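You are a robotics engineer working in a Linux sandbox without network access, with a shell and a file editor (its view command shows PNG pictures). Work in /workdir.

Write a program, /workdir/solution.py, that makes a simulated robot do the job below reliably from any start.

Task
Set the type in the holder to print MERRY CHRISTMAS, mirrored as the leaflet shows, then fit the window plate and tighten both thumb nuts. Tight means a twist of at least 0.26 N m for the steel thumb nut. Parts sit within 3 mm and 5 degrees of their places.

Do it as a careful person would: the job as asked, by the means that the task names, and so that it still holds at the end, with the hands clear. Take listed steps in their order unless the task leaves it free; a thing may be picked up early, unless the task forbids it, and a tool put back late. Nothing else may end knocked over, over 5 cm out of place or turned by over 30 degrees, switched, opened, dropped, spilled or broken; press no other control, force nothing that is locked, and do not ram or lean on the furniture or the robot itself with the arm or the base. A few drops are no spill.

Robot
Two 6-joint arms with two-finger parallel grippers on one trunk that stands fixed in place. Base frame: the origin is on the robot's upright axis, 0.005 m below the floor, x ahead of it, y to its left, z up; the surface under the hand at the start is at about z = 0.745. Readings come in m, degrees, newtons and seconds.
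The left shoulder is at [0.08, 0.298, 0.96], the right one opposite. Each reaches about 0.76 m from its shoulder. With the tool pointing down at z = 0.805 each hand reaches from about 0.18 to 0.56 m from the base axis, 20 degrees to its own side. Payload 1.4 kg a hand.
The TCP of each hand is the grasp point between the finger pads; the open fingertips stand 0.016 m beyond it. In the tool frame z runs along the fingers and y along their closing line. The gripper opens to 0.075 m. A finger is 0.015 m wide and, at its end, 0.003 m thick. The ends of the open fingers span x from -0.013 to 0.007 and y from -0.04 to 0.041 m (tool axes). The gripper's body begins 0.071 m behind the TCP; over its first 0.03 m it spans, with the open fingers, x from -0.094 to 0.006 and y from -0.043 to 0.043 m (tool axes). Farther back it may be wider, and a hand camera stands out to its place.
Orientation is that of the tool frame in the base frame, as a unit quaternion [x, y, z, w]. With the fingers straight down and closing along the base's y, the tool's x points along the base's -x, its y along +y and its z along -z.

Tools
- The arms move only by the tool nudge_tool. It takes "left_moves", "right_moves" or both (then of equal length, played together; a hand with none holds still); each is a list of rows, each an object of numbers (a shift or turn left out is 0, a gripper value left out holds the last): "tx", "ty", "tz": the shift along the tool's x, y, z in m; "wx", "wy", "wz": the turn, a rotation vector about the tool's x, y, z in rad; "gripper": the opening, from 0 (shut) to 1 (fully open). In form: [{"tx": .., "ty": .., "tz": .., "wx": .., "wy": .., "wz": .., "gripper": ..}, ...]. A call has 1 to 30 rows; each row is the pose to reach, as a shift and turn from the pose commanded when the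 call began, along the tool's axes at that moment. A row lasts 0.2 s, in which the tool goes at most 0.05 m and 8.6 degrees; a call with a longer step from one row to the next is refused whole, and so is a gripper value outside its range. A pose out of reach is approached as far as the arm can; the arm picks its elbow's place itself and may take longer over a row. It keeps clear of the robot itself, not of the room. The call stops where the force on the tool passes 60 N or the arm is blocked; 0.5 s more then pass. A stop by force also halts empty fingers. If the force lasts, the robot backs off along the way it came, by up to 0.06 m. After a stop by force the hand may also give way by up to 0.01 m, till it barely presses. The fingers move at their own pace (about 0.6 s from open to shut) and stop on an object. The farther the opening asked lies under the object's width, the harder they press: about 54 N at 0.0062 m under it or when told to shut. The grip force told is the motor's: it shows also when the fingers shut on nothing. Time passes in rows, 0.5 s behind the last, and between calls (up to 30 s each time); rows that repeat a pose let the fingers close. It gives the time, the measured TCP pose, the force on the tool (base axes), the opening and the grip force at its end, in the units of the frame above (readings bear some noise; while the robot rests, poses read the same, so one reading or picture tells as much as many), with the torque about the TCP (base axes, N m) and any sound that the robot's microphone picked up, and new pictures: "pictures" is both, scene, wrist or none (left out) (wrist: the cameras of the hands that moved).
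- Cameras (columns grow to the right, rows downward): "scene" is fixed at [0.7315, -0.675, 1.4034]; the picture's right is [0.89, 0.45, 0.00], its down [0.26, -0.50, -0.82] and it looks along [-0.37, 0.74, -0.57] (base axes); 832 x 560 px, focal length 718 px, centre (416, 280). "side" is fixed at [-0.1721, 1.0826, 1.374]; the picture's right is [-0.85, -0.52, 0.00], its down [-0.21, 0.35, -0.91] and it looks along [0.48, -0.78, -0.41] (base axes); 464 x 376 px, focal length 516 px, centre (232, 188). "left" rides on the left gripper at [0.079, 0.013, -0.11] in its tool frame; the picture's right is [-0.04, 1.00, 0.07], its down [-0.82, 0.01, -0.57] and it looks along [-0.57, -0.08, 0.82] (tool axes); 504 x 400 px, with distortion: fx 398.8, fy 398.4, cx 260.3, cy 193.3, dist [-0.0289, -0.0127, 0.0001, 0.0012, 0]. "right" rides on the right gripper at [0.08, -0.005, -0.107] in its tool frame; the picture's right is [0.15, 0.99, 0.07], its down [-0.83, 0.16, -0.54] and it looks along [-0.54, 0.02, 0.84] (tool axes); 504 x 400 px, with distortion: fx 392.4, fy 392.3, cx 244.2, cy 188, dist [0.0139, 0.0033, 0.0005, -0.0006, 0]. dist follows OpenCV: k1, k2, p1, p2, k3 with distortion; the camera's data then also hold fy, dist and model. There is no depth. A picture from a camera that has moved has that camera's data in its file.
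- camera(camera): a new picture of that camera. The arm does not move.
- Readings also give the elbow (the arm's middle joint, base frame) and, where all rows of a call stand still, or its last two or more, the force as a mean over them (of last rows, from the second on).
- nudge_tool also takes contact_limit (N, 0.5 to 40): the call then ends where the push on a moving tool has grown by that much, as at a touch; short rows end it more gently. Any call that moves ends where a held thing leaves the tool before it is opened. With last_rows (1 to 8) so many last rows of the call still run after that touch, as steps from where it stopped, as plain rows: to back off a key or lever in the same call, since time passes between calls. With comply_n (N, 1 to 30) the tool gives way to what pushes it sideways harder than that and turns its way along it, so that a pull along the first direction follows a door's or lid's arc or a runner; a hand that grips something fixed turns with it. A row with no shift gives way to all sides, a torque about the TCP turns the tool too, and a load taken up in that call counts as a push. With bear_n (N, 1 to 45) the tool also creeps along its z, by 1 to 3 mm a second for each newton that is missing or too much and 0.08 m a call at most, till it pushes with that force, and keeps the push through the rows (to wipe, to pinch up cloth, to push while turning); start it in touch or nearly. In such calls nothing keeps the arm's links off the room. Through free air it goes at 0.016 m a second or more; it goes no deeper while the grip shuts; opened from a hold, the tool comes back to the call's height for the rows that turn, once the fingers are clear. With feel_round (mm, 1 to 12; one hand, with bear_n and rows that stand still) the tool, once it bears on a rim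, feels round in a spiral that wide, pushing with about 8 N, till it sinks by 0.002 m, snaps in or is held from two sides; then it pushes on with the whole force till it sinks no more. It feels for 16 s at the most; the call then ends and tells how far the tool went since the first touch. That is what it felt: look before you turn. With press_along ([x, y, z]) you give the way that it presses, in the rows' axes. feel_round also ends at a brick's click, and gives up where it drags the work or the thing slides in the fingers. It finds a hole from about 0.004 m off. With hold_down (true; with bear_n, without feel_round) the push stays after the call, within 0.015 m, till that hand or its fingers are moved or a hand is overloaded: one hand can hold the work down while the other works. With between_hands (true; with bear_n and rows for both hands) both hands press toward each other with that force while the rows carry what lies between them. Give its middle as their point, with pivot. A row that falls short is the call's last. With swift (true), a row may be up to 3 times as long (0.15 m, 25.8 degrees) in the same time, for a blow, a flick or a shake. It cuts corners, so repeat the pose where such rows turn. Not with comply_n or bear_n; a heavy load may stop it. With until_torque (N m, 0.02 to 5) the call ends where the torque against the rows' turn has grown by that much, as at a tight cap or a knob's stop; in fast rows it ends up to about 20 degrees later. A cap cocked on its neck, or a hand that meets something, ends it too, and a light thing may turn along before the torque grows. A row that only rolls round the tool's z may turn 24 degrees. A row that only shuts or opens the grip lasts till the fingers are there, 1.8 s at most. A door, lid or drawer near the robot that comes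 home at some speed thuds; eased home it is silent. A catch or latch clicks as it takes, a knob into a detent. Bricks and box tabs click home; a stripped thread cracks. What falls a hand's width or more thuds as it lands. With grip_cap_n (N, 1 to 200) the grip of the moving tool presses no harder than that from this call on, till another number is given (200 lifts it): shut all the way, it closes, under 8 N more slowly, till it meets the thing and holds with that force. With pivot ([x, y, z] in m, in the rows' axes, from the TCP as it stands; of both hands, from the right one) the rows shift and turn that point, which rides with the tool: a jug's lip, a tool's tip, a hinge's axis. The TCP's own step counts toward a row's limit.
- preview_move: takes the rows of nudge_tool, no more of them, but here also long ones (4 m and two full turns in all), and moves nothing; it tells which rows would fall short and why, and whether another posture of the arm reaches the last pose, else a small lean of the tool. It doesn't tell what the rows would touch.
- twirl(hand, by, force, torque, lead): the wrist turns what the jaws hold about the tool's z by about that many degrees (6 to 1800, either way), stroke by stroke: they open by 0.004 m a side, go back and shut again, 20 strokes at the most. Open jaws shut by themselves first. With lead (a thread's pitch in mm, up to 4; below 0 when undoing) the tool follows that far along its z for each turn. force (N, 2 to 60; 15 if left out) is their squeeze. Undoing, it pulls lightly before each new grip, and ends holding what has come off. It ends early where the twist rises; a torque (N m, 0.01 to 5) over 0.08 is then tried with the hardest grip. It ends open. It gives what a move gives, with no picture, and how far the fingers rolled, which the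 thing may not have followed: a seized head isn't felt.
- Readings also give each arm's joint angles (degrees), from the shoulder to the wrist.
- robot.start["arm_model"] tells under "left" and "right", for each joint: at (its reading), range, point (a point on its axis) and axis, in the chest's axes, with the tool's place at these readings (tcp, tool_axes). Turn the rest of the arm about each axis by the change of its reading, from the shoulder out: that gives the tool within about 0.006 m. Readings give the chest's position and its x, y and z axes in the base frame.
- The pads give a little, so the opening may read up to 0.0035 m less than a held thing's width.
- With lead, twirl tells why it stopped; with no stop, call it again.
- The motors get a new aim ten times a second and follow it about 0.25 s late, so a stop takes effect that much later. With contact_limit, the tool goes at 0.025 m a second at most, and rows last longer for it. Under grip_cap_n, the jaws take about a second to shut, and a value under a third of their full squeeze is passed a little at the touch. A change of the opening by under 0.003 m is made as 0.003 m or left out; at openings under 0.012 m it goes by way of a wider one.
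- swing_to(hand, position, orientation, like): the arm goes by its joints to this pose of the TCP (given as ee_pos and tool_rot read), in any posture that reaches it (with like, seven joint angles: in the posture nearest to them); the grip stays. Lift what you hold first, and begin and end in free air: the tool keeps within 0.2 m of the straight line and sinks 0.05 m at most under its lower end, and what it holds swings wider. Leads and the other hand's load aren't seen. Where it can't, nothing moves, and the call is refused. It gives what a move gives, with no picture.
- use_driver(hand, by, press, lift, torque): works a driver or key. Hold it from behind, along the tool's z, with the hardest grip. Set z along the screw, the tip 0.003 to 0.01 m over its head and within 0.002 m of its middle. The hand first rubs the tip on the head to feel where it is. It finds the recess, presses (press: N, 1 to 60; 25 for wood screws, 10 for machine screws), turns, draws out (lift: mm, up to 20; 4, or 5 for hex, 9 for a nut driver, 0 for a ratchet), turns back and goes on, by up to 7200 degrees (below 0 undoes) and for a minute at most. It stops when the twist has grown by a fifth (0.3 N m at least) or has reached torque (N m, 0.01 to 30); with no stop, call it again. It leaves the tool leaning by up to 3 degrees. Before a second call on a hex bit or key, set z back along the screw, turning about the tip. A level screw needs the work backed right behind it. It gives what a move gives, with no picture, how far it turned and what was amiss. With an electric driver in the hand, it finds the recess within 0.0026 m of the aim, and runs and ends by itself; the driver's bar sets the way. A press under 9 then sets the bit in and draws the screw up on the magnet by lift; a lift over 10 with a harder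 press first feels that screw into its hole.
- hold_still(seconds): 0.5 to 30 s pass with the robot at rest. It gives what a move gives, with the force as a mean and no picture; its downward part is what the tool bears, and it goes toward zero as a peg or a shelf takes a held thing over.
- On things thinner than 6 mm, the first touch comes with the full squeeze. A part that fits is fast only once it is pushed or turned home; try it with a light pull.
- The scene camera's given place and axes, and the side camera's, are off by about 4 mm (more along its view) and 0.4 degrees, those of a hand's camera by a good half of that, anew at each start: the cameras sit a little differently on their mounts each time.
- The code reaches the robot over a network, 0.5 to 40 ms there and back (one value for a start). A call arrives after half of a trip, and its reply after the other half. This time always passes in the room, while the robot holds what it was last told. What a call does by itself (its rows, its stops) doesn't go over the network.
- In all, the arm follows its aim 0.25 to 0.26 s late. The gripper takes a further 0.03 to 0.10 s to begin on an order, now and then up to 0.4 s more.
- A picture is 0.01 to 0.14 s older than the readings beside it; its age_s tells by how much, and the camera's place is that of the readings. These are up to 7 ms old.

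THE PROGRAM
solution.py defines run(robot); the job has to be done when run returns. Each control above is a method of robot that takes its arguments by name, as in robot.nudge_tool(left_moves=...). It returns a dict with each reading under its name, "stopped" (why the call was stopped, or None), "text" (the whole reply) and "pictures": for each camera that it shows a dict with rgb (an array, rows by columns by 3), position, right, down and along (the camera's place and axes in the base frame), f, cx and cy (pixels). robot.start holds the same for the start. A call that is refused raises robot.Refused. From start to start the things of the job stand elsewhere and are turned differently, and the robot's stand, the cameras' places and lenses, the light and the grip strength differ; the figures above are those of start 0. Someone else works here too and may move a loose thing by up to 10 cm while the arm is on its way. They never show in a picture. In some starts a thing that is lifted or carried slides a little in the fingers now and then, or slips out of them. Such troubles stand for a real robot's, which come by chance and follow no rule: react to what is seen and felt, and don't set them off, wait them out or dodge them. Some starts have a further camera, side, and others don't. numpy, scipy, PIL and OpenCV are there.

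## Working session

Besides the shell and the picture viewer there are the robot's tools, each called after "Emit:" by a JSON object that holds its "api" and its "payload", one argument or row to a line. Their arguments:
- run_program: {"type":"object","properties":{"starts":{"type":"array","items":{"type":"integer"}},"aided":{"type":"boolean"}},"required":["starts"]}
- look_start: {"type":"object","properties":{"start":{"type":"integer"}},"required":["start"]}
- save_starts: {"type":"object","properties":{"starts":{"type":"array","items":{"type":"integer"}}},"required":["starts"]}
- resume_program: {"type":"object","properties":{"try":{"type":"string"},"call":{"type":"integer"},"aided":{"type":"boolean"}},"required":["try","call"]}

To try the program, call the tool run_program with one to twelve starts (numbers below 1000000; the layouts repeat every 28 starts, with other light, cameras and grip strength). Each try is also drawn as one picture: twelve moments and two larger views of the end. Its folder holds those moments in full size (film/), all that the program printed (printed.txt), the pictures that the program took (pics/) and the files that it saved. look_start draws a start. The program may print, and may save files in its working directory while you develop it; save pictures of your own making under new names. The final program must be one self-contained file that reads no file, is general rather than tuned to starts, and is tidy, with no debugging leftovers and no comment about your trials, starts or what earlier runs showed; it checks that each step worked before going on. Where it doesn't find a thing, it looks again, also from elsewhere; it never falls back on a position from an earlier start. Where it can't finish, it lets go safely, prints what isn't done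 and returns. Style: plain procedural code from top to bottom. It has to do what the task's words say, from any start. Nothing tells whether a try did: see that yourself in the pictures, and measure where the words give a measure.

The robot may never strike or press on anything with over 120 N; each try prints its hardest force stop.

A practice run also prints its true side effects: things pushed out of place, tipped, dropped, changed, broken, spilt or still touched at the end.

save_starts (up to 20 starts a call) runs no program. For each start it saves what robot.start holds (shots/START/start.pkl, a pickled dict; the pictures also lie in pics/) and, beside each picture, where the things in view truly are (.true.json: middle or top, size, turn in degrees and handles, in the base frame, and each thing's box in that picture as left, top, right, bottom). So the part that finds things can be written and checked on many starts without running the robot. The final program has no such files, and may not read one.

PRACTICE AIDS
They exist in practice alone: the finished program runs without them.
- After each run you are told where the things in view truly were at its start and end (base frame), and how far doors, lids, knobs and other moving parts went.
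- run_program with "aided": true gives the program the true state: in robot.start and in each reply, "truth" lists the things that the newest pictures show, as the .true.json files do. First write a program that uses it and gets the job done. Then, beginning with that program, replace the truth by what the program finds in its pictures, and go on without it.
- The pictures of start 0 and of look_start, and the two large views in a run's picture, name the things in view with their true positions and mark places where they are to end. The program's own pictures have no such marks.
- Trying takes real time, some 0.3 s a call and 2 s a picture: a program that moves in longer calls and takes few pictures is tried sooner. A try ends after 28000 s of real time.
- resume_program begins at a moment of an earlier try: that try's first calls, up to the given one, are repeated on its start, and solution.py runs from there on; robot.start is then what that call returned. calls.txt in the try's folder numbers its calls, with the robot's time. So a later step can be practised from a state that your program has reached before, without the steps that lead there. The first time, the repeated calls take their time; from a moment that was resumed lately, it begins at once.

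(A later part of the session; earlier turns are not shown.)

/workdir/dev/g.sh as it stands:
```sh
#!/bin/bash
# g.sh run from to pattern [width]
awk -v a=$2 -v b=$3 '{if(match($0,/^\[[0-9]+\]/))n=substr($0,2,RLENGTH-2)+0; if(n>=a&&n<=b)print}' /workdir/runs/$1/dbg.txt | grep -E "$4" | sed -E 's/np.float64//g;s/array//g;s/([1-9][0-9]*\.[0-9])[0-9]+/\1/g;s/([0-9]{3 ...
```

```bash
cd /workdir; cat src/i_plan.py
```

```text
# ---------------------------------------------------------------- choosing grips and places

def leaflet_room(points):
    """How far points are from the leaflet, which leans away behind the mat."""
    along, across, up = np.moveaxis(apply(inv(world["mat"]), points), -1, 0)
    left, right, foot = world["leaflet"]
    before = (foot - across) * np.sin(68 * DEG) + (up + MAT_TOP - TABLE_TOP) * np.cos(68 * DEG)
    return np.max([before, left - along, along - right], axis=0)


def clearance(points, ignored=()):
    """How near (up to 0.02 m) the points come to the leaflet or to a thing that is not ignored."""
    room, points = min(leaflet_room(points).min(), 0.02), points[points[:, 2] < MAT_TOP + 0.07]
    for thing in world["things"]:
        near = points[norm(points - middle_of(thing), axis=1) < thing["shape"]["radius"] + 0.02]
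        if len(near) and not any(thing is other for other in ignored):
            room = min(room, box_distances(near, thing).min())
    return room


def hand_room(hand, pose, width, ignored=()):
    """The hand's clearance at a pose. The fingers' ends may come down to the floor, the rest of it nearly."""
    points = hand_places(hand, pose, width)
    upper = points[norm(points - apply(pose, TIP), axis=1) > 0.06]
    height = (upper[:, 2] - floor_at(upper)).min()
    return min(clearance(points, ignored), height + 0.006) if height > -0.002 else -1


def strain(hand, poses):
    """How awkward tool poses are for the arm: 0 when easy, infinite when out of reach or too near the robot."""
    q, room = readings_for(hand, poses, 1)
    cost = np.maximum(1 - room / (15 * DEG), 0) + np.maximum(-q[..., 2] - 40 * DEG, 0) + (q[..., 5] / (150 * DEG)) ** 2
    body = body_room(hand, q)
    free = (room > 1.5 * DEG) & (body > 0.008) & (poses[..., 1, 3] * SIDE[hand] > -0.2)
    return np.where(free, cost + np.maximum(1 - body / 0.04, 0), np.inf)


def grip_pose(point, closing, pitch, twist=0.0):
    """The tool pose that closes along a direction with the fingers' ends 4 mm beyond a point."""
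    ahead = np.cross(closing, UP)
    ahead = ahead / norm(ahead)
    return pose_of(point, np.c_[ahead, closing, np.cross(ahead, closing)]) @ tool_pose((0, 0, 0), twist, pitch) \
        @ shift(0, 0, 0.004 - TIP[2])


def is_lying(block):
    return block["pose"][2, 2] < 0.7


def carrying_grips(thing):
    """Ways to take a block or nut: tool pose, the thing's width between the pads, and a cost.

    The last few lean as far as the camera lets them and stop short, for things at the very end of the reach."""
    pose, unit, grips = thing["pose"], world["unit"], []
    leans = [(pitch * DEG, 0) for pitch in (*range(-50, 51, 5), 53, 56)] + [(56 * DEG, 0.003), (56 * DEG, 0.006)]
    if thing["kind"] == "nut":
        ways = [(spin(2, yaw * DEG)[:3, 1], 0, 2 * NUT_RADIUS) for yaw in range(0, 360, 6)]
    else:
        ways = [(side * pose[:3, axis], twist * DEG, width + 13 * abs(np.sin(twist * DEG)))
                for axis, width in ((0, 17), (1, 24 if is_lying(thing) else 18.8)) if abs(pose[2, axis]) < 0.6
                for side in (1, -1) for twist in range(-48, 49, 12)]
        ways += [(side * pose[:3, 2], twist * DEG, 33) for side in (1, -1) for twist in range(-42, 43, 12) if is_lying(thing)]
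    for pitch, short in leans:
        if thing["kind"] == "nut":
            point, back = apply(pose, (0, 0, 0.0055 + 0.004 * abs(np.sin(pitch)))), short - 0.003 * np.sin(pitch)
        else:
            point, back = apply(pose, (0, 0, 16 * unit)) + [0, 0, 0.002 + short * (not is_lying(thing))], short
        for closing, twist, width in ways:
            grips.append((shift(*back * np.cross(UP, closing)) @ grip_pose(point, closing, pitch, twist), width * unit,
                          0.7 * abs(pitch) + 6 * abs(twist) + 3 * abs(closing[2]) + 500 * short))
    return grips


def setting_grips(block):
    """Grips on the upper part of a block's front and back; the fingers lean so that they flare alike to both sides."""
    pose, unit = block["pose"], world["unit"]
    return [(pose @ grip_pose((-side * 0.0013, 0, 24.5 * unit), (0, side, 0), pitch * DEG), 18.8 * unit, abs(pitch - 20) / 8)
            for side in (1, -1) for pitch in (20, 15, 25)]


def squared(hold):
    """How a block sits in the hand once the pads have centred it and turned it parallel to themselves."""
    axis = np.abs(hold[1, :3]).argmax()
    normal = hold[:3, axis] * np.sign(hold[1, axis])
    hinge = np.cross(normal, (0, 1, 0))
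    axes = turn(hinge * np.arccos(min(normal[1], 1)) / (norm(hinge) + 1e-9)) @ hold[:3, :3]
    middle = np.array([0, 0, 14 * world["unit"]])
    return pose_of(apply(hold, middle) * [1, 0, 1] - axes @ middle, axes)


def failures_at(pose):
    """How often a grip like this one has failed."""
    return sum(norm((failed - pose)[:3, 3]) < 0.02 and norm((failed - pose)[:3, :3]) < 0.3 for failed in world["failed"])


def reachable_grips(grips, hands):
    """Those of the grips that a hand can get to, the best first: cost, hand, tool pose and width."""
    options = []
    for hand in hands if grips else ():
        for (pose, width, cost), awkward in zip(grips, strain(hand, np.array([one[0] for one in grips]))):
            if np.isfinite(awkward):
                options.append((cost + awkward + 2 * failures_at(pose), hand, pose, width))
    return sorted(options, key=lambda option: option[0])


def plan_move(thing, grips, goals, costs=0.0, hands=HANDS, ignored=()):
    """The best of the grips with which a hand can bring the thing to one of the goal poses, or None."""
    best, ignored, effort = {"cost": np.inf}, [thing, *ignored], 0
    for cost, hand, pose, width in reachable_grips(grips, hands) if len(goals) else ():
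        if cost >= best["cost"] or effort > 40:
            break
        room = hand_room(hand, pose, width + GAPE, ignored)
        cost += max(0.008 - room, 0) * 500
        if room < -0.002 or cost >= best["cost"]:
            continue
        hold = inv(pose) @ thing["pose"]
        tools = goals @ inv(squared(hold) if thing["kind"] == "block" else hold)
        total, effort = cost + costs + strain(hand, tools) + 4 * np.maximum(tools[:, 2, 2] + 0.72, 0), effort + 1
        total[lowest(hand, tools, width + GAPE) < floor_at(goals[:, :3, 3]) - 0.003] = np.inf
        for k in np.argsort(total)[:60]:
            if total[k] < best["cost"] and hand_room(hand, tools[k], width + GAPE, ignored + seated_things()) > 0.004:
                best = {"hand": hand, "grip": inv(hold), "width": width, "cost": total[k], "goal": goals[k]}
    return best if "goal" in best else None


def free_spots(thing, count=10):
    """Level places with room around them, in easy reach of a hand, and a cost for each."""
    grid = level_grid((0.26, -0.5), (0.52, 0.501), 0, 0.02).reshape(-1, 3)
    grid[:, 2] = floor_at(grid)
    across = apply(inv(world["mat"]), grid)[:, 1]
    grid = grid[(np.abs(off_mat(grid)) > 0.026) & (across > -world["mat size"][1] - 0.17) & in_work_area(grid)]
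    others = [other for other in world["things"] + world["reserved"] if other is not thing]
    room = np.min([box_distances(grid + [0, 0, 0.008], other) for other in others], axis=0)
    spots, costs = [], []
    for hand in HANDS:
        radius = norm((grid - SHOULDER[hand])[:, :2], axis=1)
        cost = np.maximum(0.07 - room, 0) * 60 + np.maximum(np.abs(radius - 0.33) - 0.07, 0) * 8 + 100 * (room < 0.035)
        for _ in range(count):
            spots.append(grid[cost.argmin()])
            costs.append(cost.min())
            cost[norm(grid - spots[-1], axis=1) < 0.05] = np.inf
    return np.array(spots), np.array(costs)


def spot_poses(thing, attitude):
    """Poses of a thing on the free spots, in an attitude that is turned any way about the upright; and their costs."""
    spots, costs = free_spots(thing)
    turned = [resting(thing["shape"], spin(2, yaw * DEG) @ attitude, np.zeros(3), 0) for yaw in range(0, 360, 20)]
    return (shift(*spots.T)[:, None] @ np.array(turned)).reshape(-1, 4, 4), np.repeat(costs, len(turned))


def handy_poses(thing, attitude, grips):
    """Those poses on free spots at which a hand can use its one of the grips; and their costs."""
    poses, costs = spot_poses(thing, attitude)
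    ease = np.full(len(poses), np.inf)
    for hand, (pose, width, _) in grips:
        tools = poses @ inv(thing["pose"]) @ pose
        for k, cost in enumerate(strain(hand, tools)):
            if cost < ease[k] and hand_room(hand, tools[k], width + GAPE, [thing]) > 0.006:
                ease[k] = cost
    costs = costs + 2 * ease
    return poses[costs < 50], costs[costs < 50]
```

```bash
cd /workdir; cat src/j_handle.py src/k_arrange.py src/o_run.py
```

```text
# ---------------------------------------------------------------- taking and putting down

# One picture of a nut tells neither how far away it is nor how it is turned.
NUT_SPREAD = (0.003, 0.003, 0.0002, 0.002, 0.002, 0.002)


def sight_axes(view, thing):
    """Axes whose z runs from the camera to a thing."""
    line = middle_of(thing) - view["pose"][:3, 3]
    across = np.cross(line, view["pose"][:3, 1])
    axes = np.c_[across, np.cross(line, across), line]
    return axes / norm(axes, axis=0)


def refit(view, thing, spread, reach, axes=np.eye(3), turns=(np.eye(4),)):
    """Find a thing in one view near where it should be. Gives its merit and pose."""
    shape, pose, covers = whole_shape(thing), thing["pose"], covers_for(thing)
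    sparse = dict(shape, edges=shape["edges"][::1 + len(shape["edges"]) // 400])
    shifts, trials = square_shifts(reach, 0.001) @ sight_axes(view, thing).T, []
    for start in shift(*middle_of(thing)) @ turns @ shift(*-middle_of(thing)) @ pose:
        start = shift(*shifts[merits([view], sparse, start, shifts, covers).argmax()]) @ start
        found = fit([view], shape, start, spread, (4, 2.5, 1.5), covers, axes, pose)[0]
        trials.append((merit([view], shape, found, covers), found))
    return max(trials, key=lambda trial: trial[0])


def glide(hand, goal, pace=0.008, width=None):
    """Move in a straight line, by so much in a row."""
    start = tool(hand)
    step = offset(goal, start)
    rows = 2 + int(norm(step * np.repeat((1, 0.12), 3)) / pace)
    shares = np.sin(np.linspace(0, np.pi / 2, rows + 1)[1:]) ** 1.5
    path = readings_for(hand, np.array([displaced(start, step * share) for share in shares]))[0]
    return follow(hand, np.clip(path, *JOINT_RANGE), width)


def above(pose, height):
    return shift(0, 0, height) @ pose


def held_pose(hand):
    return tool(hand) @ arms[hand]["hold"]


def see_held(hand):
    """Measure how the held thing sits in the hand. Gives the view, or None if the thing is not made out.

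    It counts as having turned between the pads only if that fits clearly better."""
    arm, thing, pose = arms[hand], arms[hand]["held"], tool(hand)
    if not thing:
        return None
    view, thing["pose"] = look(hand), held_pose(hand)
    nut, step = thing["kind"] == "nut", (8 if thing["kind"] == "block" else 2) * DEG
    score, found = refit(view, thing, NUT_SPREAD if nut else (0.003, 0.002, 0.003, 0.02, 0.03, 0.02), 0.01, pose[:3, :3])
    for steps in () if nut else ((0, -1, 1), (-2, 2, -3.5, 3.5)):
        turns = [pose_of(np.zeros(3), turn(pose[:3, 1] * count * step)) for count in steps]
        turned = refit(view, thing, (0.003, 0.002, 0.003, 0.02, 0.1 * steps[-1], 0.02), 0.01, pose[:3, :3], turns)
        score, found = turned if turned[0] > score + 0.05 else (score, found)
        if score > 0.42:
            break
    dbg("  held", score, offset(inv(pose) @ found, arm["hold"]) / np.repeat((MM, DEG), 3))
    if score < (0.25 if thing["kind"] == "plate" else 0.33):
        return None
    thing["pose"], arm["hold"] = found, inv(pose) @ found
    return view


def relocate(thing, pose):
    """Note a thing's new pose; what sits in the holder goes with it."""
    thing["pose"] = pose
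    for other in seated_things() if thing is world["holder"] else ():
        other["pose"] = pose @ other["seat"]


def confirm(view, thing, reach=0.01, level=False):
    """Tell whether the view shows a resting thing about where it should be, and note where exactly.

    level: its height and tilt are known already."""
    small = thing["kind"] in ("block", "nut")
    spread = np.array((0.003, 0.003, 0.002, 0.02, 0.02, 0.1) if small else (0.005, 0.005, 0.001, 0.005, 0.005, 0.05))
    spread[2:5] *= 0.01 if level else 1
    if thing["kind"] == "nut":
        score, pose = refit(view, thing, NUT_SPREAD, reach, sight_axes(view, thing))
    else:
        score, pose = refit(view, thing, spread, reach, turns=spin(2, np.array([0, -1, 1]) * (8 if small else 2) * DEG))
    dbg("  confirm", thing["kind"], score, offset(pose, thing["pose"]) / np.repeat((MM, DEG), 3))
    seen = score > (0.38 if small else 0.3) and not (thing["sign"] and proof(view, dict(thing, pose=pose)) < -0.85)
    if seen:
        relocate(thing, pose)
    return seen


def close_on(thing, plan, force=25):
    """Grip a thing as planned, after a last look at it. Tells whether that worked; if not, the hand is clear again."""
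    hand, arm = plan["hand"], arms[plan["hand"]]
    travel(hand, above(thing["pose"] @ plan["grip"], 0.04), FULL_OPENING)
    if not confirm(look(hand), thing):
        world["failed"].append(thing["pose"] @ plan["grip"])
        return False
    flat = thing["kind"] == "plate" and thing["pose"][2, 3] < MAT_TOP + 0.005
    pose, slack = above(thing["pose"] @ plan["grip"], 0.002 * flat), np.array([0.001, 0.0014, 2 * DEG, 1.5 * DEG])
    glide(hand, above(pose, 0.024), width=plan["width"] + GAPE)
    glide(hand, pose)
    if not steer(hand, pose, slack, tries=2):
        steer(hand, pose, slack * (2, 1.2, 2, 2), tries=3, touching=True)
    if flat:
        press(hand, 2.5)
    dbg("  before closing", arm["q"] / DEG, thing["kind"] in ("nut", "block") and pose[2, 2] > -0.85 and (lambda r: (r[0], offset(r[1], thing["pose"])[:3] / MM))((lambda v: refit(v, thing, NUT_SPREAD, 0.008, sight_axes(v, thing)))(look(hand))))
    hold = inv(tool(hand)) @ thing["pose"]
    arm["hold"] = squared(hold) if thing["kind"] == "block" else hold
    width = grip(hand, 0, force)
    dbg("  gripped", width / MM, plan["width"] / MM)
    if 0.3 * plan["width"] < width < plan["width"] + 0.002:
        return True
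    world["failed"].append(pose)
    let_go(hand, max(GAPE, plan["width"] + GAPE - width))
    return False


def let_go(hand, gape=GAPE):
    pose, arms[hand]["held"] = tool(hand), None
    grip(hand, arms[hand]["width"] + gape)
    glide(hand, above(pose, 0.045), 0.012)


def take(thing, plan):
    """Pick a thing up as planned. Tells whether the hand then holds it."""
    hand = plan["hand"]
    dbg("TAKE", thing["kind"], thing["sign"], middle_of(thing) / MM, hand, plan["cost"], "to", plan["goal"][:3, 3] / MM, "lean", np.arccos(-(thing["pose"] @ plan["grip"])[2, 2].clip(-1, 1)) / DEG)
    work_with(hand)
    if not close_on(thing, plan, 200 if thing["kind"] == "plate" else 25):
        return False
    arms[hand]["held"] = thing
    glide(hand, above(tool(hand), 0.045), 0.012)
    if not arms[hand]["held"]:
        world["failed"].append(thing["pose"] @ plan["grip"])
    return bool(arms[hand]["held"])


def carry(hand, goal):
    """Carry the held thing to a pose in the air. Tells whether it is still in the hand."""
    thing = arms[hand]["held"]
    if thing:
        travel(hand, goal @ inv(arms[hand]["hold"]))
        thing["pose"] = held_pose(hand)
    return bool(arms[hand]["held"])


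def put_down(hand, goal):
    """Set the held thing down. Tells whether it is then seen there."""
    thing = arms[hand]["held"]
    if not carry(hand, above(goal, 0.03)):
        return False
    see_held(hand)
    glide(hand, above(goal, -0.001) @ inv(arms[hand]["hold"]), 0.006)
    let_go(hand)
    if goal[2, 2] > 0.9:
        foot = apply(goal, thing["shape"]["corners"])[:, 2].min()
        goal = shift(*goal[:2, 3], foot) @ spin(2, heading(goal))
    thing["pose"] = goal
    return confirm(look(hand), thing)


def over_holder(hand):
    """The held thing's pose in the holder's frame."""
    return inv(world["holder"]["pose"]) @ held_pose(hand)


def tool_for(hand, seat):
    """The tool pose that gives the held thing this pose in the holder's frame."""
    return world["holder"]["pose"] @ seat @ inv(arms[hand]["hold"])


def line_up(hand, seat, slack, point=(0, 0, 0), **options):
    """Steer the held thing to a pose in the holder's frame; the slack holds for a point of the thing."""
    return steer(hand, tool_for(hand, seat), slack, apply(arms[hand]["hold"], point), **options)


def sinks(hand, seat, point=(0, 0, 0)):
    """Lower the held thing gently to a pose in the holder's frame. Tells whether its point gets that low."""
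    glide(hand, tool_for(hand, seat), 0.003)
    miss = apply(over_holder(hand), point) - apply(seat, point)
    dbg("  sinks", miss / MM)
    return miss[2] < 0.0023 and bool(arms[hand]["held"])


def rise_to(hand, height, point=(0, 0, 0)):
    """Lift the held thing straight up till its point is so high above the holder."""
    glide(hand, above(tool(hand), height - apply(over_holder(hand), point)[2]), 0.006)


# ---------------------------------------------------------------- bringing things within easy reach

def ready_poses(thing):
    """Poses on free spots from which a thing can go straight to its place in the holder, and their costs."""
    if thing["kind"] == "plate":
        return plate_stages(thing)
    if thing["kind"] == "nut":
        return handy_poses(thing, np.eye(4), [(hand, upright_grips(thing)[0]) for hand in HANDS if not nut_of(hand)])
    return handy_poses(thing, np.eye(4), zip(HANDS, setting_grips(thing)[::3]))


def laid_flat(block):
    """The attitude of a block on the side that it leans to."""
    sides = [spin(1, 90 * DEG), spin(1, -90 * DEG), spin(0, 98 * DEG), spin(0, -98 * DEG)]
    return max(sides, key=lambda side: side[2, :3] @ block["pose"][2, :3])


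def plan_ready(thing, ignored=()):
    """A move that makes a thing ready. What lies or leans is stood up by the wrist, or first laid where that can be done."""
    if thing["kind"] == "plate":
        grips = bar_grips(thing) + corner_grips(thing)
        return plan_move(thing, grips, *ready_poses(thing), ignored=[*ignored, *beneath_plate()])
    grips, (goals, costs), level = carrying_grips(thing), ready_poses(thing), thing["pose"][2, 2]
    if thing["kind"] == "nut" or not is_lying(thing):
        attitude = laid_flat(thing) if thing["kind"] == "block" and level < 0.87 else thing["pose"]
        others, dearer = spot_poses(thing, attitude)
        return plan_move(thing, grips, np.vstack([goals, others]), np.r_[costs, dearer + 4], ignored=ignored)
    alignment = np.array([-pose[:3, 2] @ thing["pose"][:3, 2] for pose, _, _ in grips])
    axis, corners = np.abs(thing["pose"][2, :2]).argmin(), thing["shape"]["corners"]
    angles = np.array([0, 1, -1, 2, -2]) * (11, 8)[axis] * DEG
    tilts = [above(tilt, -apply(tilt, corners)[:, 2].min()) for tilt in spin(axis, angles)]
    plan = plan_move(thing, [one for one, along in zip(grips, alignment) if along > 0.4 and one[2] < 2.5],
                     np.vstack([goals @ tilt for tilt in tilts]), (costs + 3 * np.abs(angles)[:, None]).ravel(),
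                     ignored=ignored)
    steep = min((one for one, along in zip(grips, alignment) if along > 0.62), key=lambda one: one[2], default=grips[0])
    goals, costs = handy_poses(thing, laid_flat(thing), [(hand, steep) for hand in HANDS])
    return plan or plan_move(thing, grips, goals, costs, ignored=ignored)


def shunt(thing, plan):
    """Move a thing to a free spot and make sure how it lies afterwards."""
    there = take(thing, plan) and put_down(plan["hand"], plan["goal"])
    if not there or thing["kind"] == "block" and not thing["sign"] and not is_lying(thing):
        find_again(thing)
    mark("shunted")


def make_ready(things):
    """Do one move toward making one of the things ready, if need be by taking away what hems it in."""
    for thing in things:
        plan = plan_ready(thing)
        cost = plan["cost"] if plan else np.inf
        others = [one for one in loose_things() + loose_things(["plate"]) if one is not thing]
        freer = cost > 2 and plan_ready(thing, others)
        if freer and freer["cost"] < cost - 1.5:
            points = hand_places(freer["hand"], thing["pose"] @ freer["grip"], freer["width"] + GAPE)
            for other in others:
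                move = box_distances(points, other).min() < 0.006 and plan_ready(other)
                if move and move["cost"] < cost:
                    thing, plan, cost = other, move, move["cost"]
        if plan:
            shunt(thing, plan)
            return True
    return False


def stud_place(side, height):
    return np.array([side * STUD_X, 0, height]) * world["unit"]


def holder_goal():
    """A pose of the holder, wholly on the mat or wholly before it, at which upright hands reach all of it."""
    mat, edge = world["mat"], -world["mat size"][1]
    poses = []
    for across, floor in ((edge + 0.042, MAT_TOP), (edge - 0.064, TABLE_TOP)):
        pose = mat @ shift(0, across, floor - MAT_TOP + HOLDER_HEIGHT * world["unit"])
        poses.append(pose @ shift(-pose[1, 3] / pose[1, 0]))
    on_mat, before = poses
    return shift(max(0.4 - on_mat[0, 3], 0)) @ on_mat if on_mat[0, 3] < 0.43 else shift(min(0.39 - before[0, 3], 0)) @ before


def holder_way(goal):
    """Poses of the holder, two centimetres apart, from where it is to the goal."""
    start = world["holder"]["pose"]
    step = offset(goal, start)
    return [displaced(start, step * share) for share in np.linspace(0, 1, 3 + int(norm(step[:3]) / 0.02))]


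def slide_holder(goal):
    """Take the holder by its studs, one in each hand, and walk it to the goal just above the mat."""
    holder, plans = world["holder"], []
    for hand in HANDS:
        stud = apply(holder["pose"], stud_place(-SIDE[hand], 11))
        grips = [(grip_pose(stud, spin(2, yaw * DEG)[:3, 1], pitch * DEG), 0.012, pitch * DEG)
                 for yaw in range(-60, 61, 15) for pitch in range(0, 56, 5)]
        plans.append(plan_move(holder, grips, goal[None], hands=[hand]))
    if not all(plans):
        raise Unfinished("the holder is out of reach")
    work_with(HANDS[0])
    holding = [plan["hand"] for plan in plans if close_on(holder, plan, 20)]
    if len(holding) == 2:
        carrying = {hand: inv(holder["pose"]) @ tool(hand) for hand in HANDS}
        height = max(holder["pose"][2, 3], goal[2, 3]) + 0.012
        for pose in [above(pose, height - pose[2, 3]) for pose in holder_way(goal)] + [goal]:
            if all(arms[hand]["width"] > 0.002 for hand in HANDS):
                for hand in HANDS:
                    glide(hand, pose @ carrying[hand], 0.015)
                relocate(holder, pose)
    for hand in holding:
        let_go(hand)


def see_holder():
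    """Look at the whole holder from above and note where it is. Gives the view."""
    holder = world["holder"]
    hand = max(HANDS, key=lambda hand: norm(offset(rest_pose(hand), tool(hand))[:3]))
    for reach in (0.12, 0.2, 0):
        for view in close_views(apply(holder["pose"], holder["shape"]["corners"]), 1, hand):
            score, pose, _ = fit_holder(view, whole_shape(holder), holder["pose"], covers_for(holder))
            if score > 0.45:
                covers = [(thing["shape"]["boxes"], pose @ thing["seat"]) for thing in seated_things()] + covers_for(holder)
                relocate(holder, fit([view], holder["shape"], pose, np.repeat((0.001, 0.002), 3), (2.5, 1.5), covers)[0])
                return view
        if reach:
            place = holder["pose"][:2, 3]
            views = views_of_area(np.maximum(place - reach, (0.2, -0.5)), place + reach)[:5]
            poses = holder["pose"] @ spin(2, np.arange(-45, 46, 1.5) * DEG)
            shape = whole_shape(holder)
            relocate(holder, search_outline(views, dict(shape, edges=shape["edges"][::4]), poses, reach, 0.002)[0][1])
    raise Unfinished("the holder was lost from sight")


def bring_holder_near():
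    """Clear a way for the holder and move it to where the hands can work on it."""
    holder, goal = world["holder"], holder_goal()
    for _ in range(30):
        if np.all(np.abs(offset(goal, holder["pose"])) < (0.025, 0.035, 0.005, 2.5 * DEG, 2.5 * DEG, 10 * DEG)):
            world["reserved"] = []
            return
        world["reserved"] = [dict(holder, pose=pose) for pose in holder_way(goal)[1:]]
        in_way = [thing for thing in loose_things() if min(
            box_distances(apply(thing["pose"], thing["shape"]["corners"]), one).min() for one in world["reserved"]) < 0.014]
        dbg("IN WAY", [thing["sign"] for thing in in_way], goal[:3, 3])
        if not in_way:
            slide_holder(goal)
            see_holder()
            mark("slid")
        elif not make_ready(in_way):
            break
    raise Unfinished("the holder could not be brought within reach")


# ---------------------------------------------------------------- the job

def find_parts():
    for _ in range(3):
        world["sightings"] = []
        if all(calibrate(hand) for hand in HANDS):
            survey()
            dbg("FOUND", "".join(t["sign"] or "?" for t in things_of("block")), len(things_of("nut")), world["plate"]["merit"])
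            return
    raise Unfinished("the arms could not be calibrated")


def clear_hands():
    """Put down whatever is held, open the fingers and take both hands away from the work."""
    for hand in HANDS:
        if arms[hand]["held"]:
            set_aside(hand)
        elif lowest(hand, tool(hand)) < TRAVEL_HEIGHT - 0.02:
            let_go(hand, 0.006)
    for hand in HANDS:
        travel(hand, rest_pose(hand))


def run(robot):
    steps = [("finding the parts", find_parts), ("setting the type", set_type), ("fitting the plate", fit_plate),
             ("tightening the thumb nuts", tighten_nuts)]
    wake(robot)
    try:
        while steps:
            steps[0][1]()
            mark(steps[0][0])
            print("Done:", steps.pop(0)[0])
    except (Unfinished, robot.Refused) as trouble:
        print(f"Not done: {', '.join(name for name, _ in steps)} ({trouble})")
    clear_hands()
```

```bash
cd /workdir; cat src/g_recognise.py | cut -c1-200
```

```text
# ---------------------------------------------------------------- recognising things

def shows(view, place, size=0.014):
    return sample(view["free"], project(view, place + CORNERS * size)).min() > 0.99


def best_views(views, place, count):
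    def quality(view):
        line = view["pose"][:3, 3] - place
        return line[2] / norm(line) ** 2.5 * (1 if shows(view, place) else 0.3)
    return sorted((view for view in views if shows(view, place, 0.004)), key=quality)[::-1][:count]


def evened(rows):
    rows = rows - rows.mean(-1, keepdims=True)
    return rows / (norm(rows, axis=-1, keepdims=True) + 1e-6)


DISC = np.hypot(*np.mgrid[-8:9, -8:9]) < 8.6


@functools.cache
def face_patterns():
    """Every type face at every turn of 6 degrees, one pixel to the unit, rows along x."""
    names, patterns = list(itertools.product(FACES, np.arange(0, 360, 6) * DEG)), []
    soft = {sign: cv2.GaussianBlur(np.float32(ink(sign)), (0, 0), 8) for sign in FACES}
    for sign, yaw in names:
        patterns.append(-sample(soft[sign], apply(spin(2, -yaw), level_grid((-8, -8), (9, 9), 0, 1.0)[DISC])[:, :2] * 10 + 100))
    return names, evened(np.array(patterns))


def read_face(view, frame, reach):
    """The type face that fits best near the origin of a frame, in its xy plane: likeness, sign and block pose."""
    unit, (names, patterns) = world["unit"], face_patterns()
    size = round(reach / unit) + 8
    grid = level_grid((-size, -size), (size + 1, size + 1), 0, 1.0) * unit
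    windows = sliding_window_view(sample(view["rgb"], project(view, apply(frame, grid)))[..., 0], DISC.shape)[..., DISC]
    contrast = np.minimum(windows.std(-1) / (0.13 * windows.mean(-1) + 1), 1)
    likeness = (evened(windows) * contrast[..., None]).reshape(-1, DISC.sum()) @ patterns.T
    where, which = np.unravel_index(likeness.argmax(), likeness.shape)
    (x, y, _), (sign, yaw) = grid[8:-8, 8:-8].reshape(-1, 3)[where], names[which]
    return likeness.max(), sign, frame @ shift(x, y, -FACE_HEIGHT * unit) @ spin(2, yaw)


def proof(view, block):
    """How clearly (up to 1) the view shows a type face where the block's should be; below 0 if it is not that face."""
    likeness, sign, pose = read_face(view, block["pose"] @ shift(0, 0, FACE_HEIGHT * world["unit"]), 0.002)
    right = sign == block["sign"] and (sign in "HIS*" or pose[:3, 0] @ block["pose"][:3, 0] > 0.9)
    return likeness if right else -likeness


def search_outline(views, shape, poses, reach, step=MM):
    """Try each pose at all level shifts within reach. Gives (merit, best shifted pose) for each, the best first."""
    centre, reach, rim = apply(poses[0], shape["middle"]), round(reach / step), round((shape["radius"] + 0.024) / step)
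    grid = centre + level_grid([-reach - rim] * 2, [reach + rim + 1] * 2, 0, 1.0) * step
    angles = np.arange(12) * 15 * DEG
    totals, counts = np.zeros((len(poses), 2 * reach + 1, 2 * reach + 1)), np.full(len(poses), 15)
    for view in views:
        eye, pixels = view["pose"][:3, 3], project(view, grid)
        maps = edge_merit(view, pixels, np.c_[np.cos(angles), np.sin(angles)][:, None, None], False)
        windows = sliding_window_view(maps, totals.shape[1:], axis=(1, 2))
        for k, pose in enumerate(poses):
            points, _, normals = edge_pixels(view, in_sight(view, shape, pose), pose)
            level = eye + (points - eye) * ((centre[2] - eye[2]) / (points[:, 2:] - eye[2]))
            row, column = np.clip(np.round((level - centre)[:, :2] / step).astype(int) + rim, 0, 2 * rim).T
            direction = np.round(np.arctan2(normals[:, 1], normals[:, 0]) / angles[1]).astype(int) % 12
            totals[k] += cv2.dilate(windows[direction, row, column].sum(0), np.ones((3, 3)))
            counts[k] += len(points)
    shifts = square_shifts(reach * step, step)
    found = [(total.max() / count, shift(*shifts[cv2.blur(total, (3, 3)).argmax()]) @ pose)
             for total, count, pose in zip(totals, counts, poses)]
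    return sorted(found, key=lambda one: -one[0])


def refine(views, thing, tilt=0.003, covers=()):
    """Fit a thing that rests on the table in several views, which may disagree by a few millimetres."""
    shape, pose, shifts = thing["shape"], thing["pose"], square_shifts(0.003, 0.00075)
    for reaches in ((3, 2), (2, 1.5)):
        own = np.array([shifts[merits([view], shape, pose, shifts, covers).argmax()] for view in views])
        pose, shifts = shift(*own.mean(0)) @ pose, square_shifts(0.0006, 0.0003)
        views = [dict(view, pose=shift(*own.mean(0) - move) @ view["pose"]) for view, move in zip(views, own)]
        pose = fit(views, shape, pose, (0.005, 0.005, 0.0002 + tilt / 100, tilt, tilt, 0.1), reaches, covers)[0]
    return dict(thing, pose=pose, merit=merit(views, shape, pose, covers))


def is_over_holder(place):
    return np.all(np.abs(apply(inv(world["holder"]["pose"]), place)[:2]) < np.array([132, 44]) * world["unit"])


def slopes_at(place):
    """The ways a thing may rest at a place, as turn and floor height: level or, at an edge, leaning."""
    def leaning(toward, angles, floor):
        return [(pose_of(np.zeros(3), turn(np.cross(UP, toward) * angle * DEG)), floor) for angle in angles]

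    ways, holder = [(np.eye(4), floor_at(place))], world["holder"]["pose"]
    if abs(off_mat(place)) < 0.028 or leaflet_room(place) < 0.04:
        outward = (off_mat(place + MM * np.eye(3)) - off_mat(place)) / MM
        ways = [(np.eye(4), MAT_TOP)] + leaning(outward, (0, 22, 42), TABLE_TOP)
    if is_over_holder(place):
        ways += [(np.eye(4), holder[2, 3])] + leaning(holder[:3, 1], (0, 16, -16), holder[2, 3] - POCKET_DEPTH * world["unit"])
    return ways


def standing_block(views, place, reach):
    """The standing or leaning block that is best borne out near a place (or None), and whether it is beyond doubt."""
    guesses = []
    for slope, floor in slopes_at(place):
        top = floor + world["unit"] * (FACE_HEIGHT if slope[2, 2] == 1 else 31)
        readings = [read_face(view, shift(place[0], place[1], top) @ slope, reach) for view in views]
        for sign in {sign for likeness, sign, _ in readings if likeness > 0.74}:
            likeness, _, pose = max((reading for reading in readings if reading[1] == sign), key=lambda one: one[0])
            for yaw in np.arange(3 if sign == "*" else 1) * 60 * DEG:
                block = refine(views, thing_of("block", pose @ spin(2, yaw), sign), 0.003 if slope[2, 2] == 1 else 0.1)
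                guesses.append((block["merit"] + likeness + 0.1 * (sign == "*"), block))
    score, block = max((guess for guess in guesses if not overlaps(guess[1])), key=lambda one: one[0], default=(0, None))
    dbg("   standing", score, block and (block["sign"], round(block["merit"], 2)))
    return block if score > 1.2 else None, score > 1.44


def best_resting(views, kind, lies, place, reach):
    """The thing of a kind that is best borne out near a place, lying in one of the given ways."""
    shape, slopes = thing_of(kind, None)["shape"], slopes_at(place)
    poses = [resting(shape, slope @ lie, place, floor) for slope, floor in slopes for lie in lies]
    guesses = [refine(views, thing_of(kind, pose), 0.1 if len(slopes) > 1 else 0.003)
               for _, pose in search_outline(views, shape, poses, reach)[:2 + len(slopes)]]
    return max(guesses, key=lambda thing: thing["merit"])


def identify(views, place, reach):
    """The block or nut that close views show near a place, or None. Where grips have failed, it has to show better."""
    least = 0.4 + 0.03 * min(sum(norm(failed[:2, 3] - place[:2]) < 0.04 for failed in world["failed"]), 4)
    nut = best_resting(views, "nut", [np.eye(4)], place, reach)
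    dbg("   nut", nut["merit"])
    if not open_slots():
        return nut if nut["merit"] > least + 0.05 and not overlaps(nut) else None
    block, sure = standing_block(views, place, reach)
    if sure:
        return block
    if nut["merit"] > 0.65 and not overlaps(nut):
        return nut
    yaws = spin(2, np.arange(0, 360, 12) * DEG)
    guesses = [best_resting(views, "block", lies, place, reach)
               for lies in (yaws[:15], yaws @ spin(1, 90 * DEG), yaws @ spin(0, 98 * DEG))]
    dbg("   lying", np.array([guess["merit"] for guess in guesses]))
    guesses.append(dict(nut, merit=nut["merit"] - 0.1))
    if block:
        guesses[0] = dict(block, merit=max(block["merit"], guesses[0]["merit"]) + 0.03)
    return max((one for one in guesses if one["merit"] > least and not overlaps(one)),
               key=lambda one: one["merit"], default=None)


def overhead(views, grid, picture_of, share):
    """For each grid point, the value that this share of the views that show it stay under."""
    layers = []
    for view in views:
        lines, pixels = view["pose"][:3, 3] - grid, project(view, grid)
        good = (sample(view["free"], pixels) > 0.99) & (norm(lines, axis=-1) < 1.9 * lines[..., 2])
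        layers.append(np.where(good, sample(picture_of(view), pixels), np.inf))
    layers = np.sort(layers, axis=0)
    rank = (share * (np.isfinite(layers).sum(0) - 1)).astype(int)
    return np.nan_to_num(np.take_along_axis(layers, rank[None], 0)[0], posinf=np.nan)


def largest_oblong(mask, grid):
    """Pose (x along the long side, toward the robot's right) and half size of the largest patch of a mask."""
    outlines = cv2.findContours(cv2.morphologyEx(np.uint8(mask), cv2.MORPH_OPEN, np.ones((3, 3))),
                                cv2.RETR_EXTERNAL, cv2.CHAIN_APPROX_NONE)[0]
    if not outlines:
        raise Unfinished("the mat was not found")
    column, row = max(outlines, key=cv2.contourArea)[:, 0].T
    (x, y), size, angle = cv2.minAreaRect(np.float32(grid[row, column, :2] / MM))
    yaw = wrap((angle + 90 * (size[0] > size[1])) * DEG, np.pi) - np.pi / 2
    return shift(x * MM, y * MM, grid[0, 0, 2]) @ spin(2, yaw), np.sort(size)[::-1] * MM / 2 + 0.002


def mat_coloured(views, grid):
    tint = overhead(views, grid, lambda view: redness(view["rgb"]), 0.5)
    green, other = np.nanpercentile(tint, (10, 70))
    return tint < 0.6 * green + 0.4 * other


def find_mat(views):
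    """The mat and, in its frame, the ends and the foot of the white leaflet behind it."""
    grid = level_grid((0.2, -0.65), (0.9, 0.65), MAT_TOP, 0.003)
    world["mat"], world["mat size"] = largest_oblong(mat_coloured(views, grid), grid)
    strip = level_grid((-0.4, 0.016), (0.4, 0.07), TABLE_TOP - MAT_TOP, 0.002) + [0, world["mat size"][1], 0]
    blue = np.nan_to_num(overhead(views, apply(world["mat"], strip), lambda view: view["rgb"][..., 2], 0.5))
    steps = cv2.blur(blue[:, 3:] - blue[:, :-3], (1, 5))
    foot = steps.sum(0).argmax()
    white = np.median(blue[:, foot:].max(1)[steps[:, foot] > 0.5 * steps[:, foot].max()])
    along = strip[cv2.medianBlur(blue[:, foot:].max(1), 5)[:, 0] > 0.8 * white, 0, 0]
    left, right = (along.min(), along.max()) if len(along) > 150 else (-0.4, 0.4)
    world["leaflet"] = (left, right, strip[0, foot, 1])


def find_plate(views):
    """The dark plate, lying on its battens or anywhere else."""
    unit, grid = world["unit"], level_grid((0.15, -0.55), (0.85, 0.55), MAT_TOP + 0.01, 0.004)
    light = overhead(views, grid, lambda view: view["rgb"].max(2) / np.median(view["rgb"][:150].max(2)), 0.5)
    dark = np.float32((light < 0.6) & ~mat_coloured(views, grid) & in_work_area(grid))
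    patch, shape, spots = level_grid((-0.16, -0.16), (0.161, 0.161), 0, 0.004), plate_shape(unit), []
    for yaw in np.arange(0, 180, 4) * DEG:
        x, y, _ = np.abs(apply(spin(2, -yaw), patch)).transpose(2, 0, 1) / unit
        inside, ring = (x < 98) & (y < 40) | (x < 134) & (y < 17), (x < 160) & (y < 65)
        score = cv2.filter2D(dark, -1, inside / inside.sum() - ring / ring.sum()) * (grid[..., 0] > 0.25)
        spots.append((score.max(), shift(*grid.reshape(-1, 3)[score.argmax()]) @ spin(2, yaw)))
    guess = max(spots, key=lambda spot: spot[0])[1]
    views = sorted(views, key=lambda view: -len(in_sight(view, shape, guess)) / norm((view["pose"] - guess)[:3, 3]) ** 2)[:6]
    spread = (0.01, 0.01, 0.008, 0.05, 0.05, 0.1)
    poses = [fit(views, shape, above(guess, up) @ spin(2, yaw), spread, (14, 10, 6, 4, 3, 2))[0]
             for yaw in (0, np.pi) for up in (-0.014, 0, 0.02, 0.033)]
    plates = [dict(thing_of("plate", pose), merit=merit(views, shape, pose)) for pose in poses]
    return max(plates, key=lambda plate: plate["merit"])


def in_work_area(points):
    along, across, _ = np.moveaxis(apply(inv(world["mat"]), points), -1, 0)
    half_length, half_depth = world["mat size"]
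    left, right, foot = world["leaflet"]
    return (np.abs(along) < half_length + 0.17) & (across > -half_depth - 0.22) & (points[..., 0] > 0.16) \
        & (across < np.where((along > left - 0.02) & (along < right + 0.02), foot - 0.02, half_depth + 0.1))


def clutter(view):
    """Where a picture has edges of several directions close together; the mat's fine lines do not count."""
    red = cv2.morphologyEx(np.float32(view["rgb"][..., 0]), cv2.MORPH_OPEN, np.ones((4, 4)))
    red = np.log(cv2.GaussianBlur(red, (0, 0), 1) + 40)
    du, dv = cv2.Sobel(red, -1, 1, 0) / 8, cv2.Sobel(red, -1, 0, 1) / 8
    size = np.hypot(du, dv) + 1e-6
    weight = np.clip(size / 0.01 - 0.7, 0, 2) * view["free"] / size ** 2
    uu, uv, vv = (cv2.GaussianBlur(a * b * weight, (0, 0), 7) for a, b in ((du, du), (du, dv), (dv, dv)))
    return (uu + vv) / 2 - np.hypot((uu - vv) / 2, uv)


def box_distances(points, thing):
    """How far points are from a thing (below 0: inside it)."""
    local, nearest = apply(inv(thing["pose"]), points), np.inf
    for low, high in thing["shape"]["boxes"]:
        beyond = np.maximum(low - local, local - high)
        nearest = np.minimum(nearest, norm(np.maximum(beyond, 0), axis=-1) + np.minimum(beyond.max(-1), 0))
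    return nearest


def overlaps(thing):
    return any(box_distances(middle_of(thing), other) < 0.006 for other in world["things"])


def past_things(view):
    """The view without the parts in which known things are."""
    free = view["free"].copy()
    for thing in world["things"]:
        if apply(inv(view["pose"]), middle_of(thing))[2] > 0.05:
            blot(free, project(view, apply(thing["pose"], thing["shape"]["corners"])))
    return dict(view, free=free)


def unexplained_places(views, low, high):
    """Places between two corners where something small lies that is not among the known things, the likeliest first."""
    grid = level_grid(low, high, MAT_TOP + 0.012, 0.004)
    busy = np.nan_to_num(overhead([past_things(view) for view in views], grid, clutter, 0.3)) * in_work_area(grid)
    busy = cv2.GaussianBlur(busy, (0, 0), 1.5)
    peaks = (busy > 0.07) & (busy == cv2.dilate(busy, np.ones((9, 9))))
    dbg("  busy", np.sort(busy[peaks])[::-1])
    return grid[peaks][np.argsort(-busy[peaks])]
```

```bash
cd /workdir; for s in 18 20 2 12 27; do echo "== $s"; cat runs/030_start$s/printed.txt | head -8; bash dev/g.sh 030_start$s 0 9999 'busy|inspected|FOUND|TAKE|gripped|again' 150 | head -24; done
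```

```text
== 18
16 2 nut r724 t0; A r686 t0; T r685 t0; M r668 t0;
3 moves, left: nut r724 t0; 16 2
plate True 0.51
real 334 cpu 36 MB 273
[111] busy [0.55 0.55 0.53 0.51 0.5 0.49 0.47 0.47 0.46 0.45 0.45 0.45 0.43 0.4 0.39 0.33 0.25 0.15 0.09 0.07]
[111] busy [0.36 0.33 0.24 0.15 0.09 0.09 0.07]
[111] busy [0.36 0.33 0.24 0.15 0.09 0.09 0.07]
[119] inspected [776 -204 760] ('nut', None, (0.82), ([776, -196 , 754]), (0.04))
[127] inspected [424 220 760] ('block', None, (0.54), ([413, 208, 748]), (89.9))
[134] inspected [624 192 760] ('nut', None, (0.78), ([620, 186, 754]), (0.02))
[141] inspected [424 292 760] None
[147] inspected [712 332 760] None
[155] inspected [504 -104 760] None
[161] inspected [524 -376 760] None
[161] FOUND RR*ATSRMESHCYMI? 2 0.65
[161] TAKE block A [741 -220 761] right 1.6 to [420 -160 740] lean 56
[167] gripped 18.2 18.5
[174] TAKE block T [732 171 761] left 1.4 to [320 -60. 740] lean 53
[183] gripped 16 16.7
[190] TAKE block M [728 -297 761] right 1.0 to [380 -500 740] lean 45
[202] gripped 16.3 16.7
[209] TAKE plate None [713 -5.3 759] right 9.5 to [540 -450 740] lean 44.2
[217] gripped 14.4 15.7
== 20
15 2 nut r728 t1; A r704 t0; E r644 t0; M r608 t0;
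3 moves, left: nut r728 t1; 15 2
plate True 0.27
real 381 cpu 33 MB 286
[117] busy [0.53 0.51 0.51 0.5 0.48 0.48 0.47 0.46 0.45 0.45 0.44 0.43 0.42 0.4 0.39 0.33 0.32 0.31]
[117] busy [0.47 0.46 0.32 0.31 0.31 0.13 0.09 0.07]
[117] busy [0.47 0.46 0.32 0.31 0.31 0.13 0.09 0.07]
[125] inspected [388 -256 760] None
[133] inspected [668 96. 760] ('block', 'E', (0.73), ([669, 91.7, 761]), (0.07))
[141] inspected [600 -356 760] ('nut', None, (0.87), ([601, -355, 754]), (0.03))
[149] inspected [752 68. 760] ('nut', None, (0.73), ([751, 70.3, 754]), (0.91))
[155] inspected [408 20. 760] ('block', None, (0.57), ([415, 13.3, 748]), (90.0))
[163] inspected [420 -460 760] None
[171] inspected [444 172 760] None
[178] inspected [756 172 760] None
[178] FOUND *HCRRRAYMSSITE? 2 0.59
[178] TAKE block A [741 126 761] left 4.3 to [440 240 740] lean 56.1
[189] gripped 21.3 21.4
[196] again
[203] inspected [440 240 760] ('block', 'A', (0.60), ([436, 241, 753]), (0.35))
[203] TAKE block E [669 91.7 761] left 0.57 to [340 60. 740] lean 40
[211] gripped 15.7 16.3
[218] TAKE block M [654 -426 761] right 0.47 to [380 -340 740] lean 35
[225] gripped 17.4 18
[232] TAKE plate None [684 -150 761] right 3.9 to [300 -270 740] lean 39.6
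[238] gripped 30.5 32.2
== 2
17 2 S r726 t0; S r710 t0; block r648 t90; nut r647 t0; R r609 t0; block r509 t90; S r310 t22;
7 moves, left: S r726 t0; 17 2
plate False 0.61
real 380 cpu 39 MB 252
[101] busy [0.57 0.54 0.52 0.51 0.51 0.51 0.48 0.45 0.44 0.4 0.4 0.38 0.36 0.35 0.31 0.31 0.31 0.1 0.08]
[101] busy [0.35 0.31 0.31 0.31 0.27 0.13 0.1 0.08 0.07]
[101] busy [0.35 0.31 0.31 0.31 0.27 0.13 0.1 0.08 0.07]
[108] inspected [340 268 760] ('block', None, (0.67), ([339, 252, 750]), (89.7))
[115] inspected [696 268 760] ('block', None, (0.58), ([707, 272 , 749]), (89.8))
[122] inspected [584 304 760] ('nut', None, (0.84), ([584, 304, 755]), (0.07))
[130] inspected [552 -252 760] ('block', None, (0.60), ([566 , -255, 748]), (89.5))
[136] inspected [660 -64. 760] ('nut', None, (0.78), ([660, -58.6, 754]), (0.03))
[142] inspected [784 -156 760] None
[148] inspected [744 -200 760] None
[156] inspected [336 384 760] None
[164] inspected [772 -116 760] ('block', 'S', (0.64), ([764, -124, 755]), (0.14))
[164] FOUND YSHRRRASMI*MC???S 2 0.56
[164] TAKE block S [747 -122 762] right 6.5 to [460 -300 740] lean 56
[172] gripped 19.4 20
[179] TAKE block None [707 272 749] left 1.8 to [437 345 757] lean 45
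[187] gripped 25.8 25.5
[194] TAKE nut None [660 -58.6 754] right 0.67 to [420 -220 740] lean 45
[197] again
[204] inspected [660 -58.6 760] ('nut', None, (0.82), ([659, -57.3, 755]), (0.04))
[204] TAKE nut None [659 -57.3 755] right 1.8 to [420 -220 740] lean 40
[211] gripped 27 27.6
[218] TAKE block R [620 -62.6 762] right 0.51 to [400 -380 740] lean 40
[225] gripped 19.7 20
== 12
16 3 nut r717 t52; R r698 t0; M r195 t0;
2 moves, left: nut r717 t52; 16 3
plate True 0.42
real 292 cpu 28 MB 250
[101] busy [0.5 0.49 0.49 0.48 0.48 0.47 0.47 0.46 0.43 0.41 0.41 0.39 0.37 0.37 0.36 0.29 0.28 0.25 0.15 0.14 0.09 0.08 0.08]
[101] busy [0.29 0.25 0.15 0.14 0.09 0.08 0.08]
[101] busy [0.29 0.25 0.15 0.14 0.09 0.08 0.08]
[109] inspected [584 -268 760] ('nut', None, (0.85), ([585, -269, 754]), (0.01))
[116] inspected [604 152 760] ('nut', None, (0.87), ([607, 154, 754]), (0.03))
[122] inspected [680 20. 760] None
[130] inspected [584 -128 760] None
[139] inspected [732 256 760] None
[147] inspected [612 -372 760] None
[155] inspected [748 136 760] ('nut', None, (0.48), ([751, 109, 751]), (51.7))
[155] FOUND SAM*ERHRRSTM*ICY 3 0.65
[155] TAKE block R [724 86.8 760] left 4.4 to [340 500 740] lean 56
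[162] gripped 21.3 21.9
[169] again
[176] inspected [340 500 760] ('block', 'R', (0.66), ([341, 498, 753]), (0.23))
[176] TAKE block M [221 -190 753] right 0.24 to [380 -380 740] lean 15
[183] gripped 18.2 18.4
[190] TAKE plate None [637 -57.9 758] left 1.9 to [480 360 740] lean 43.5
[196] gripped 31.5 32.8
== 27
16 2 nut r645 t10; block r639 t99; I r265 t0;
2 moves, left: block r639 t99; 16 2
plate True 0.63
real 335 cpu 31 MB 263
[108] busy [0.54 0.5 0.47 0.47 0.47 0.46 0.46 0.45 0.42 0.42 0.41 0.39 0.38 0.37 0.36 0.35 0.34 0.3 0.21 0.09 0.09]
[108] busy [0.41 0.36 0.34 0.21 0.09 0.09 0.08 0.08 0.07]
[108] busy [0.41 0.36 0.34 0.21 0.09 0.09 0.08 0.08 0.07]
[115] inspected [680 192 760] ('nut', None, (0.73), ([695, 189, 746]), (9.6))
[124] inspected [504 -212 760] ('nut', None, (0.83), ([503, -211, 755]), (0.04))
[131] inspected [696 -244 760] ('block', None, (0.59), ([696 , -245, 751]), (98.8))
[139] inspected [384 336 760] None
[147] inspected [640 -332 760] None
[155] inspected [676 324 760] None
[161] inspected [284 68. 760] None
[169] inspected [352 -324 760] None
[176] inspected [296 20. 760] None
[176] FOUND RCMHRATMRES**YI? 2 0.56
[176] TAKE nut None [695 189 746] left 0.91 to [380 440 740] lean 40
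[185] gripped 26.4 27.3
[192] TAKE block I [204 -78.2 754] right 0.78 to [360 -420 740] lean 5
[198] gripped 19.2 19.7
[205] TAKE plate None [616 0.56 760] left 3 to [300 360 740] lean 39.7
[212] gripped 0 16.8
```

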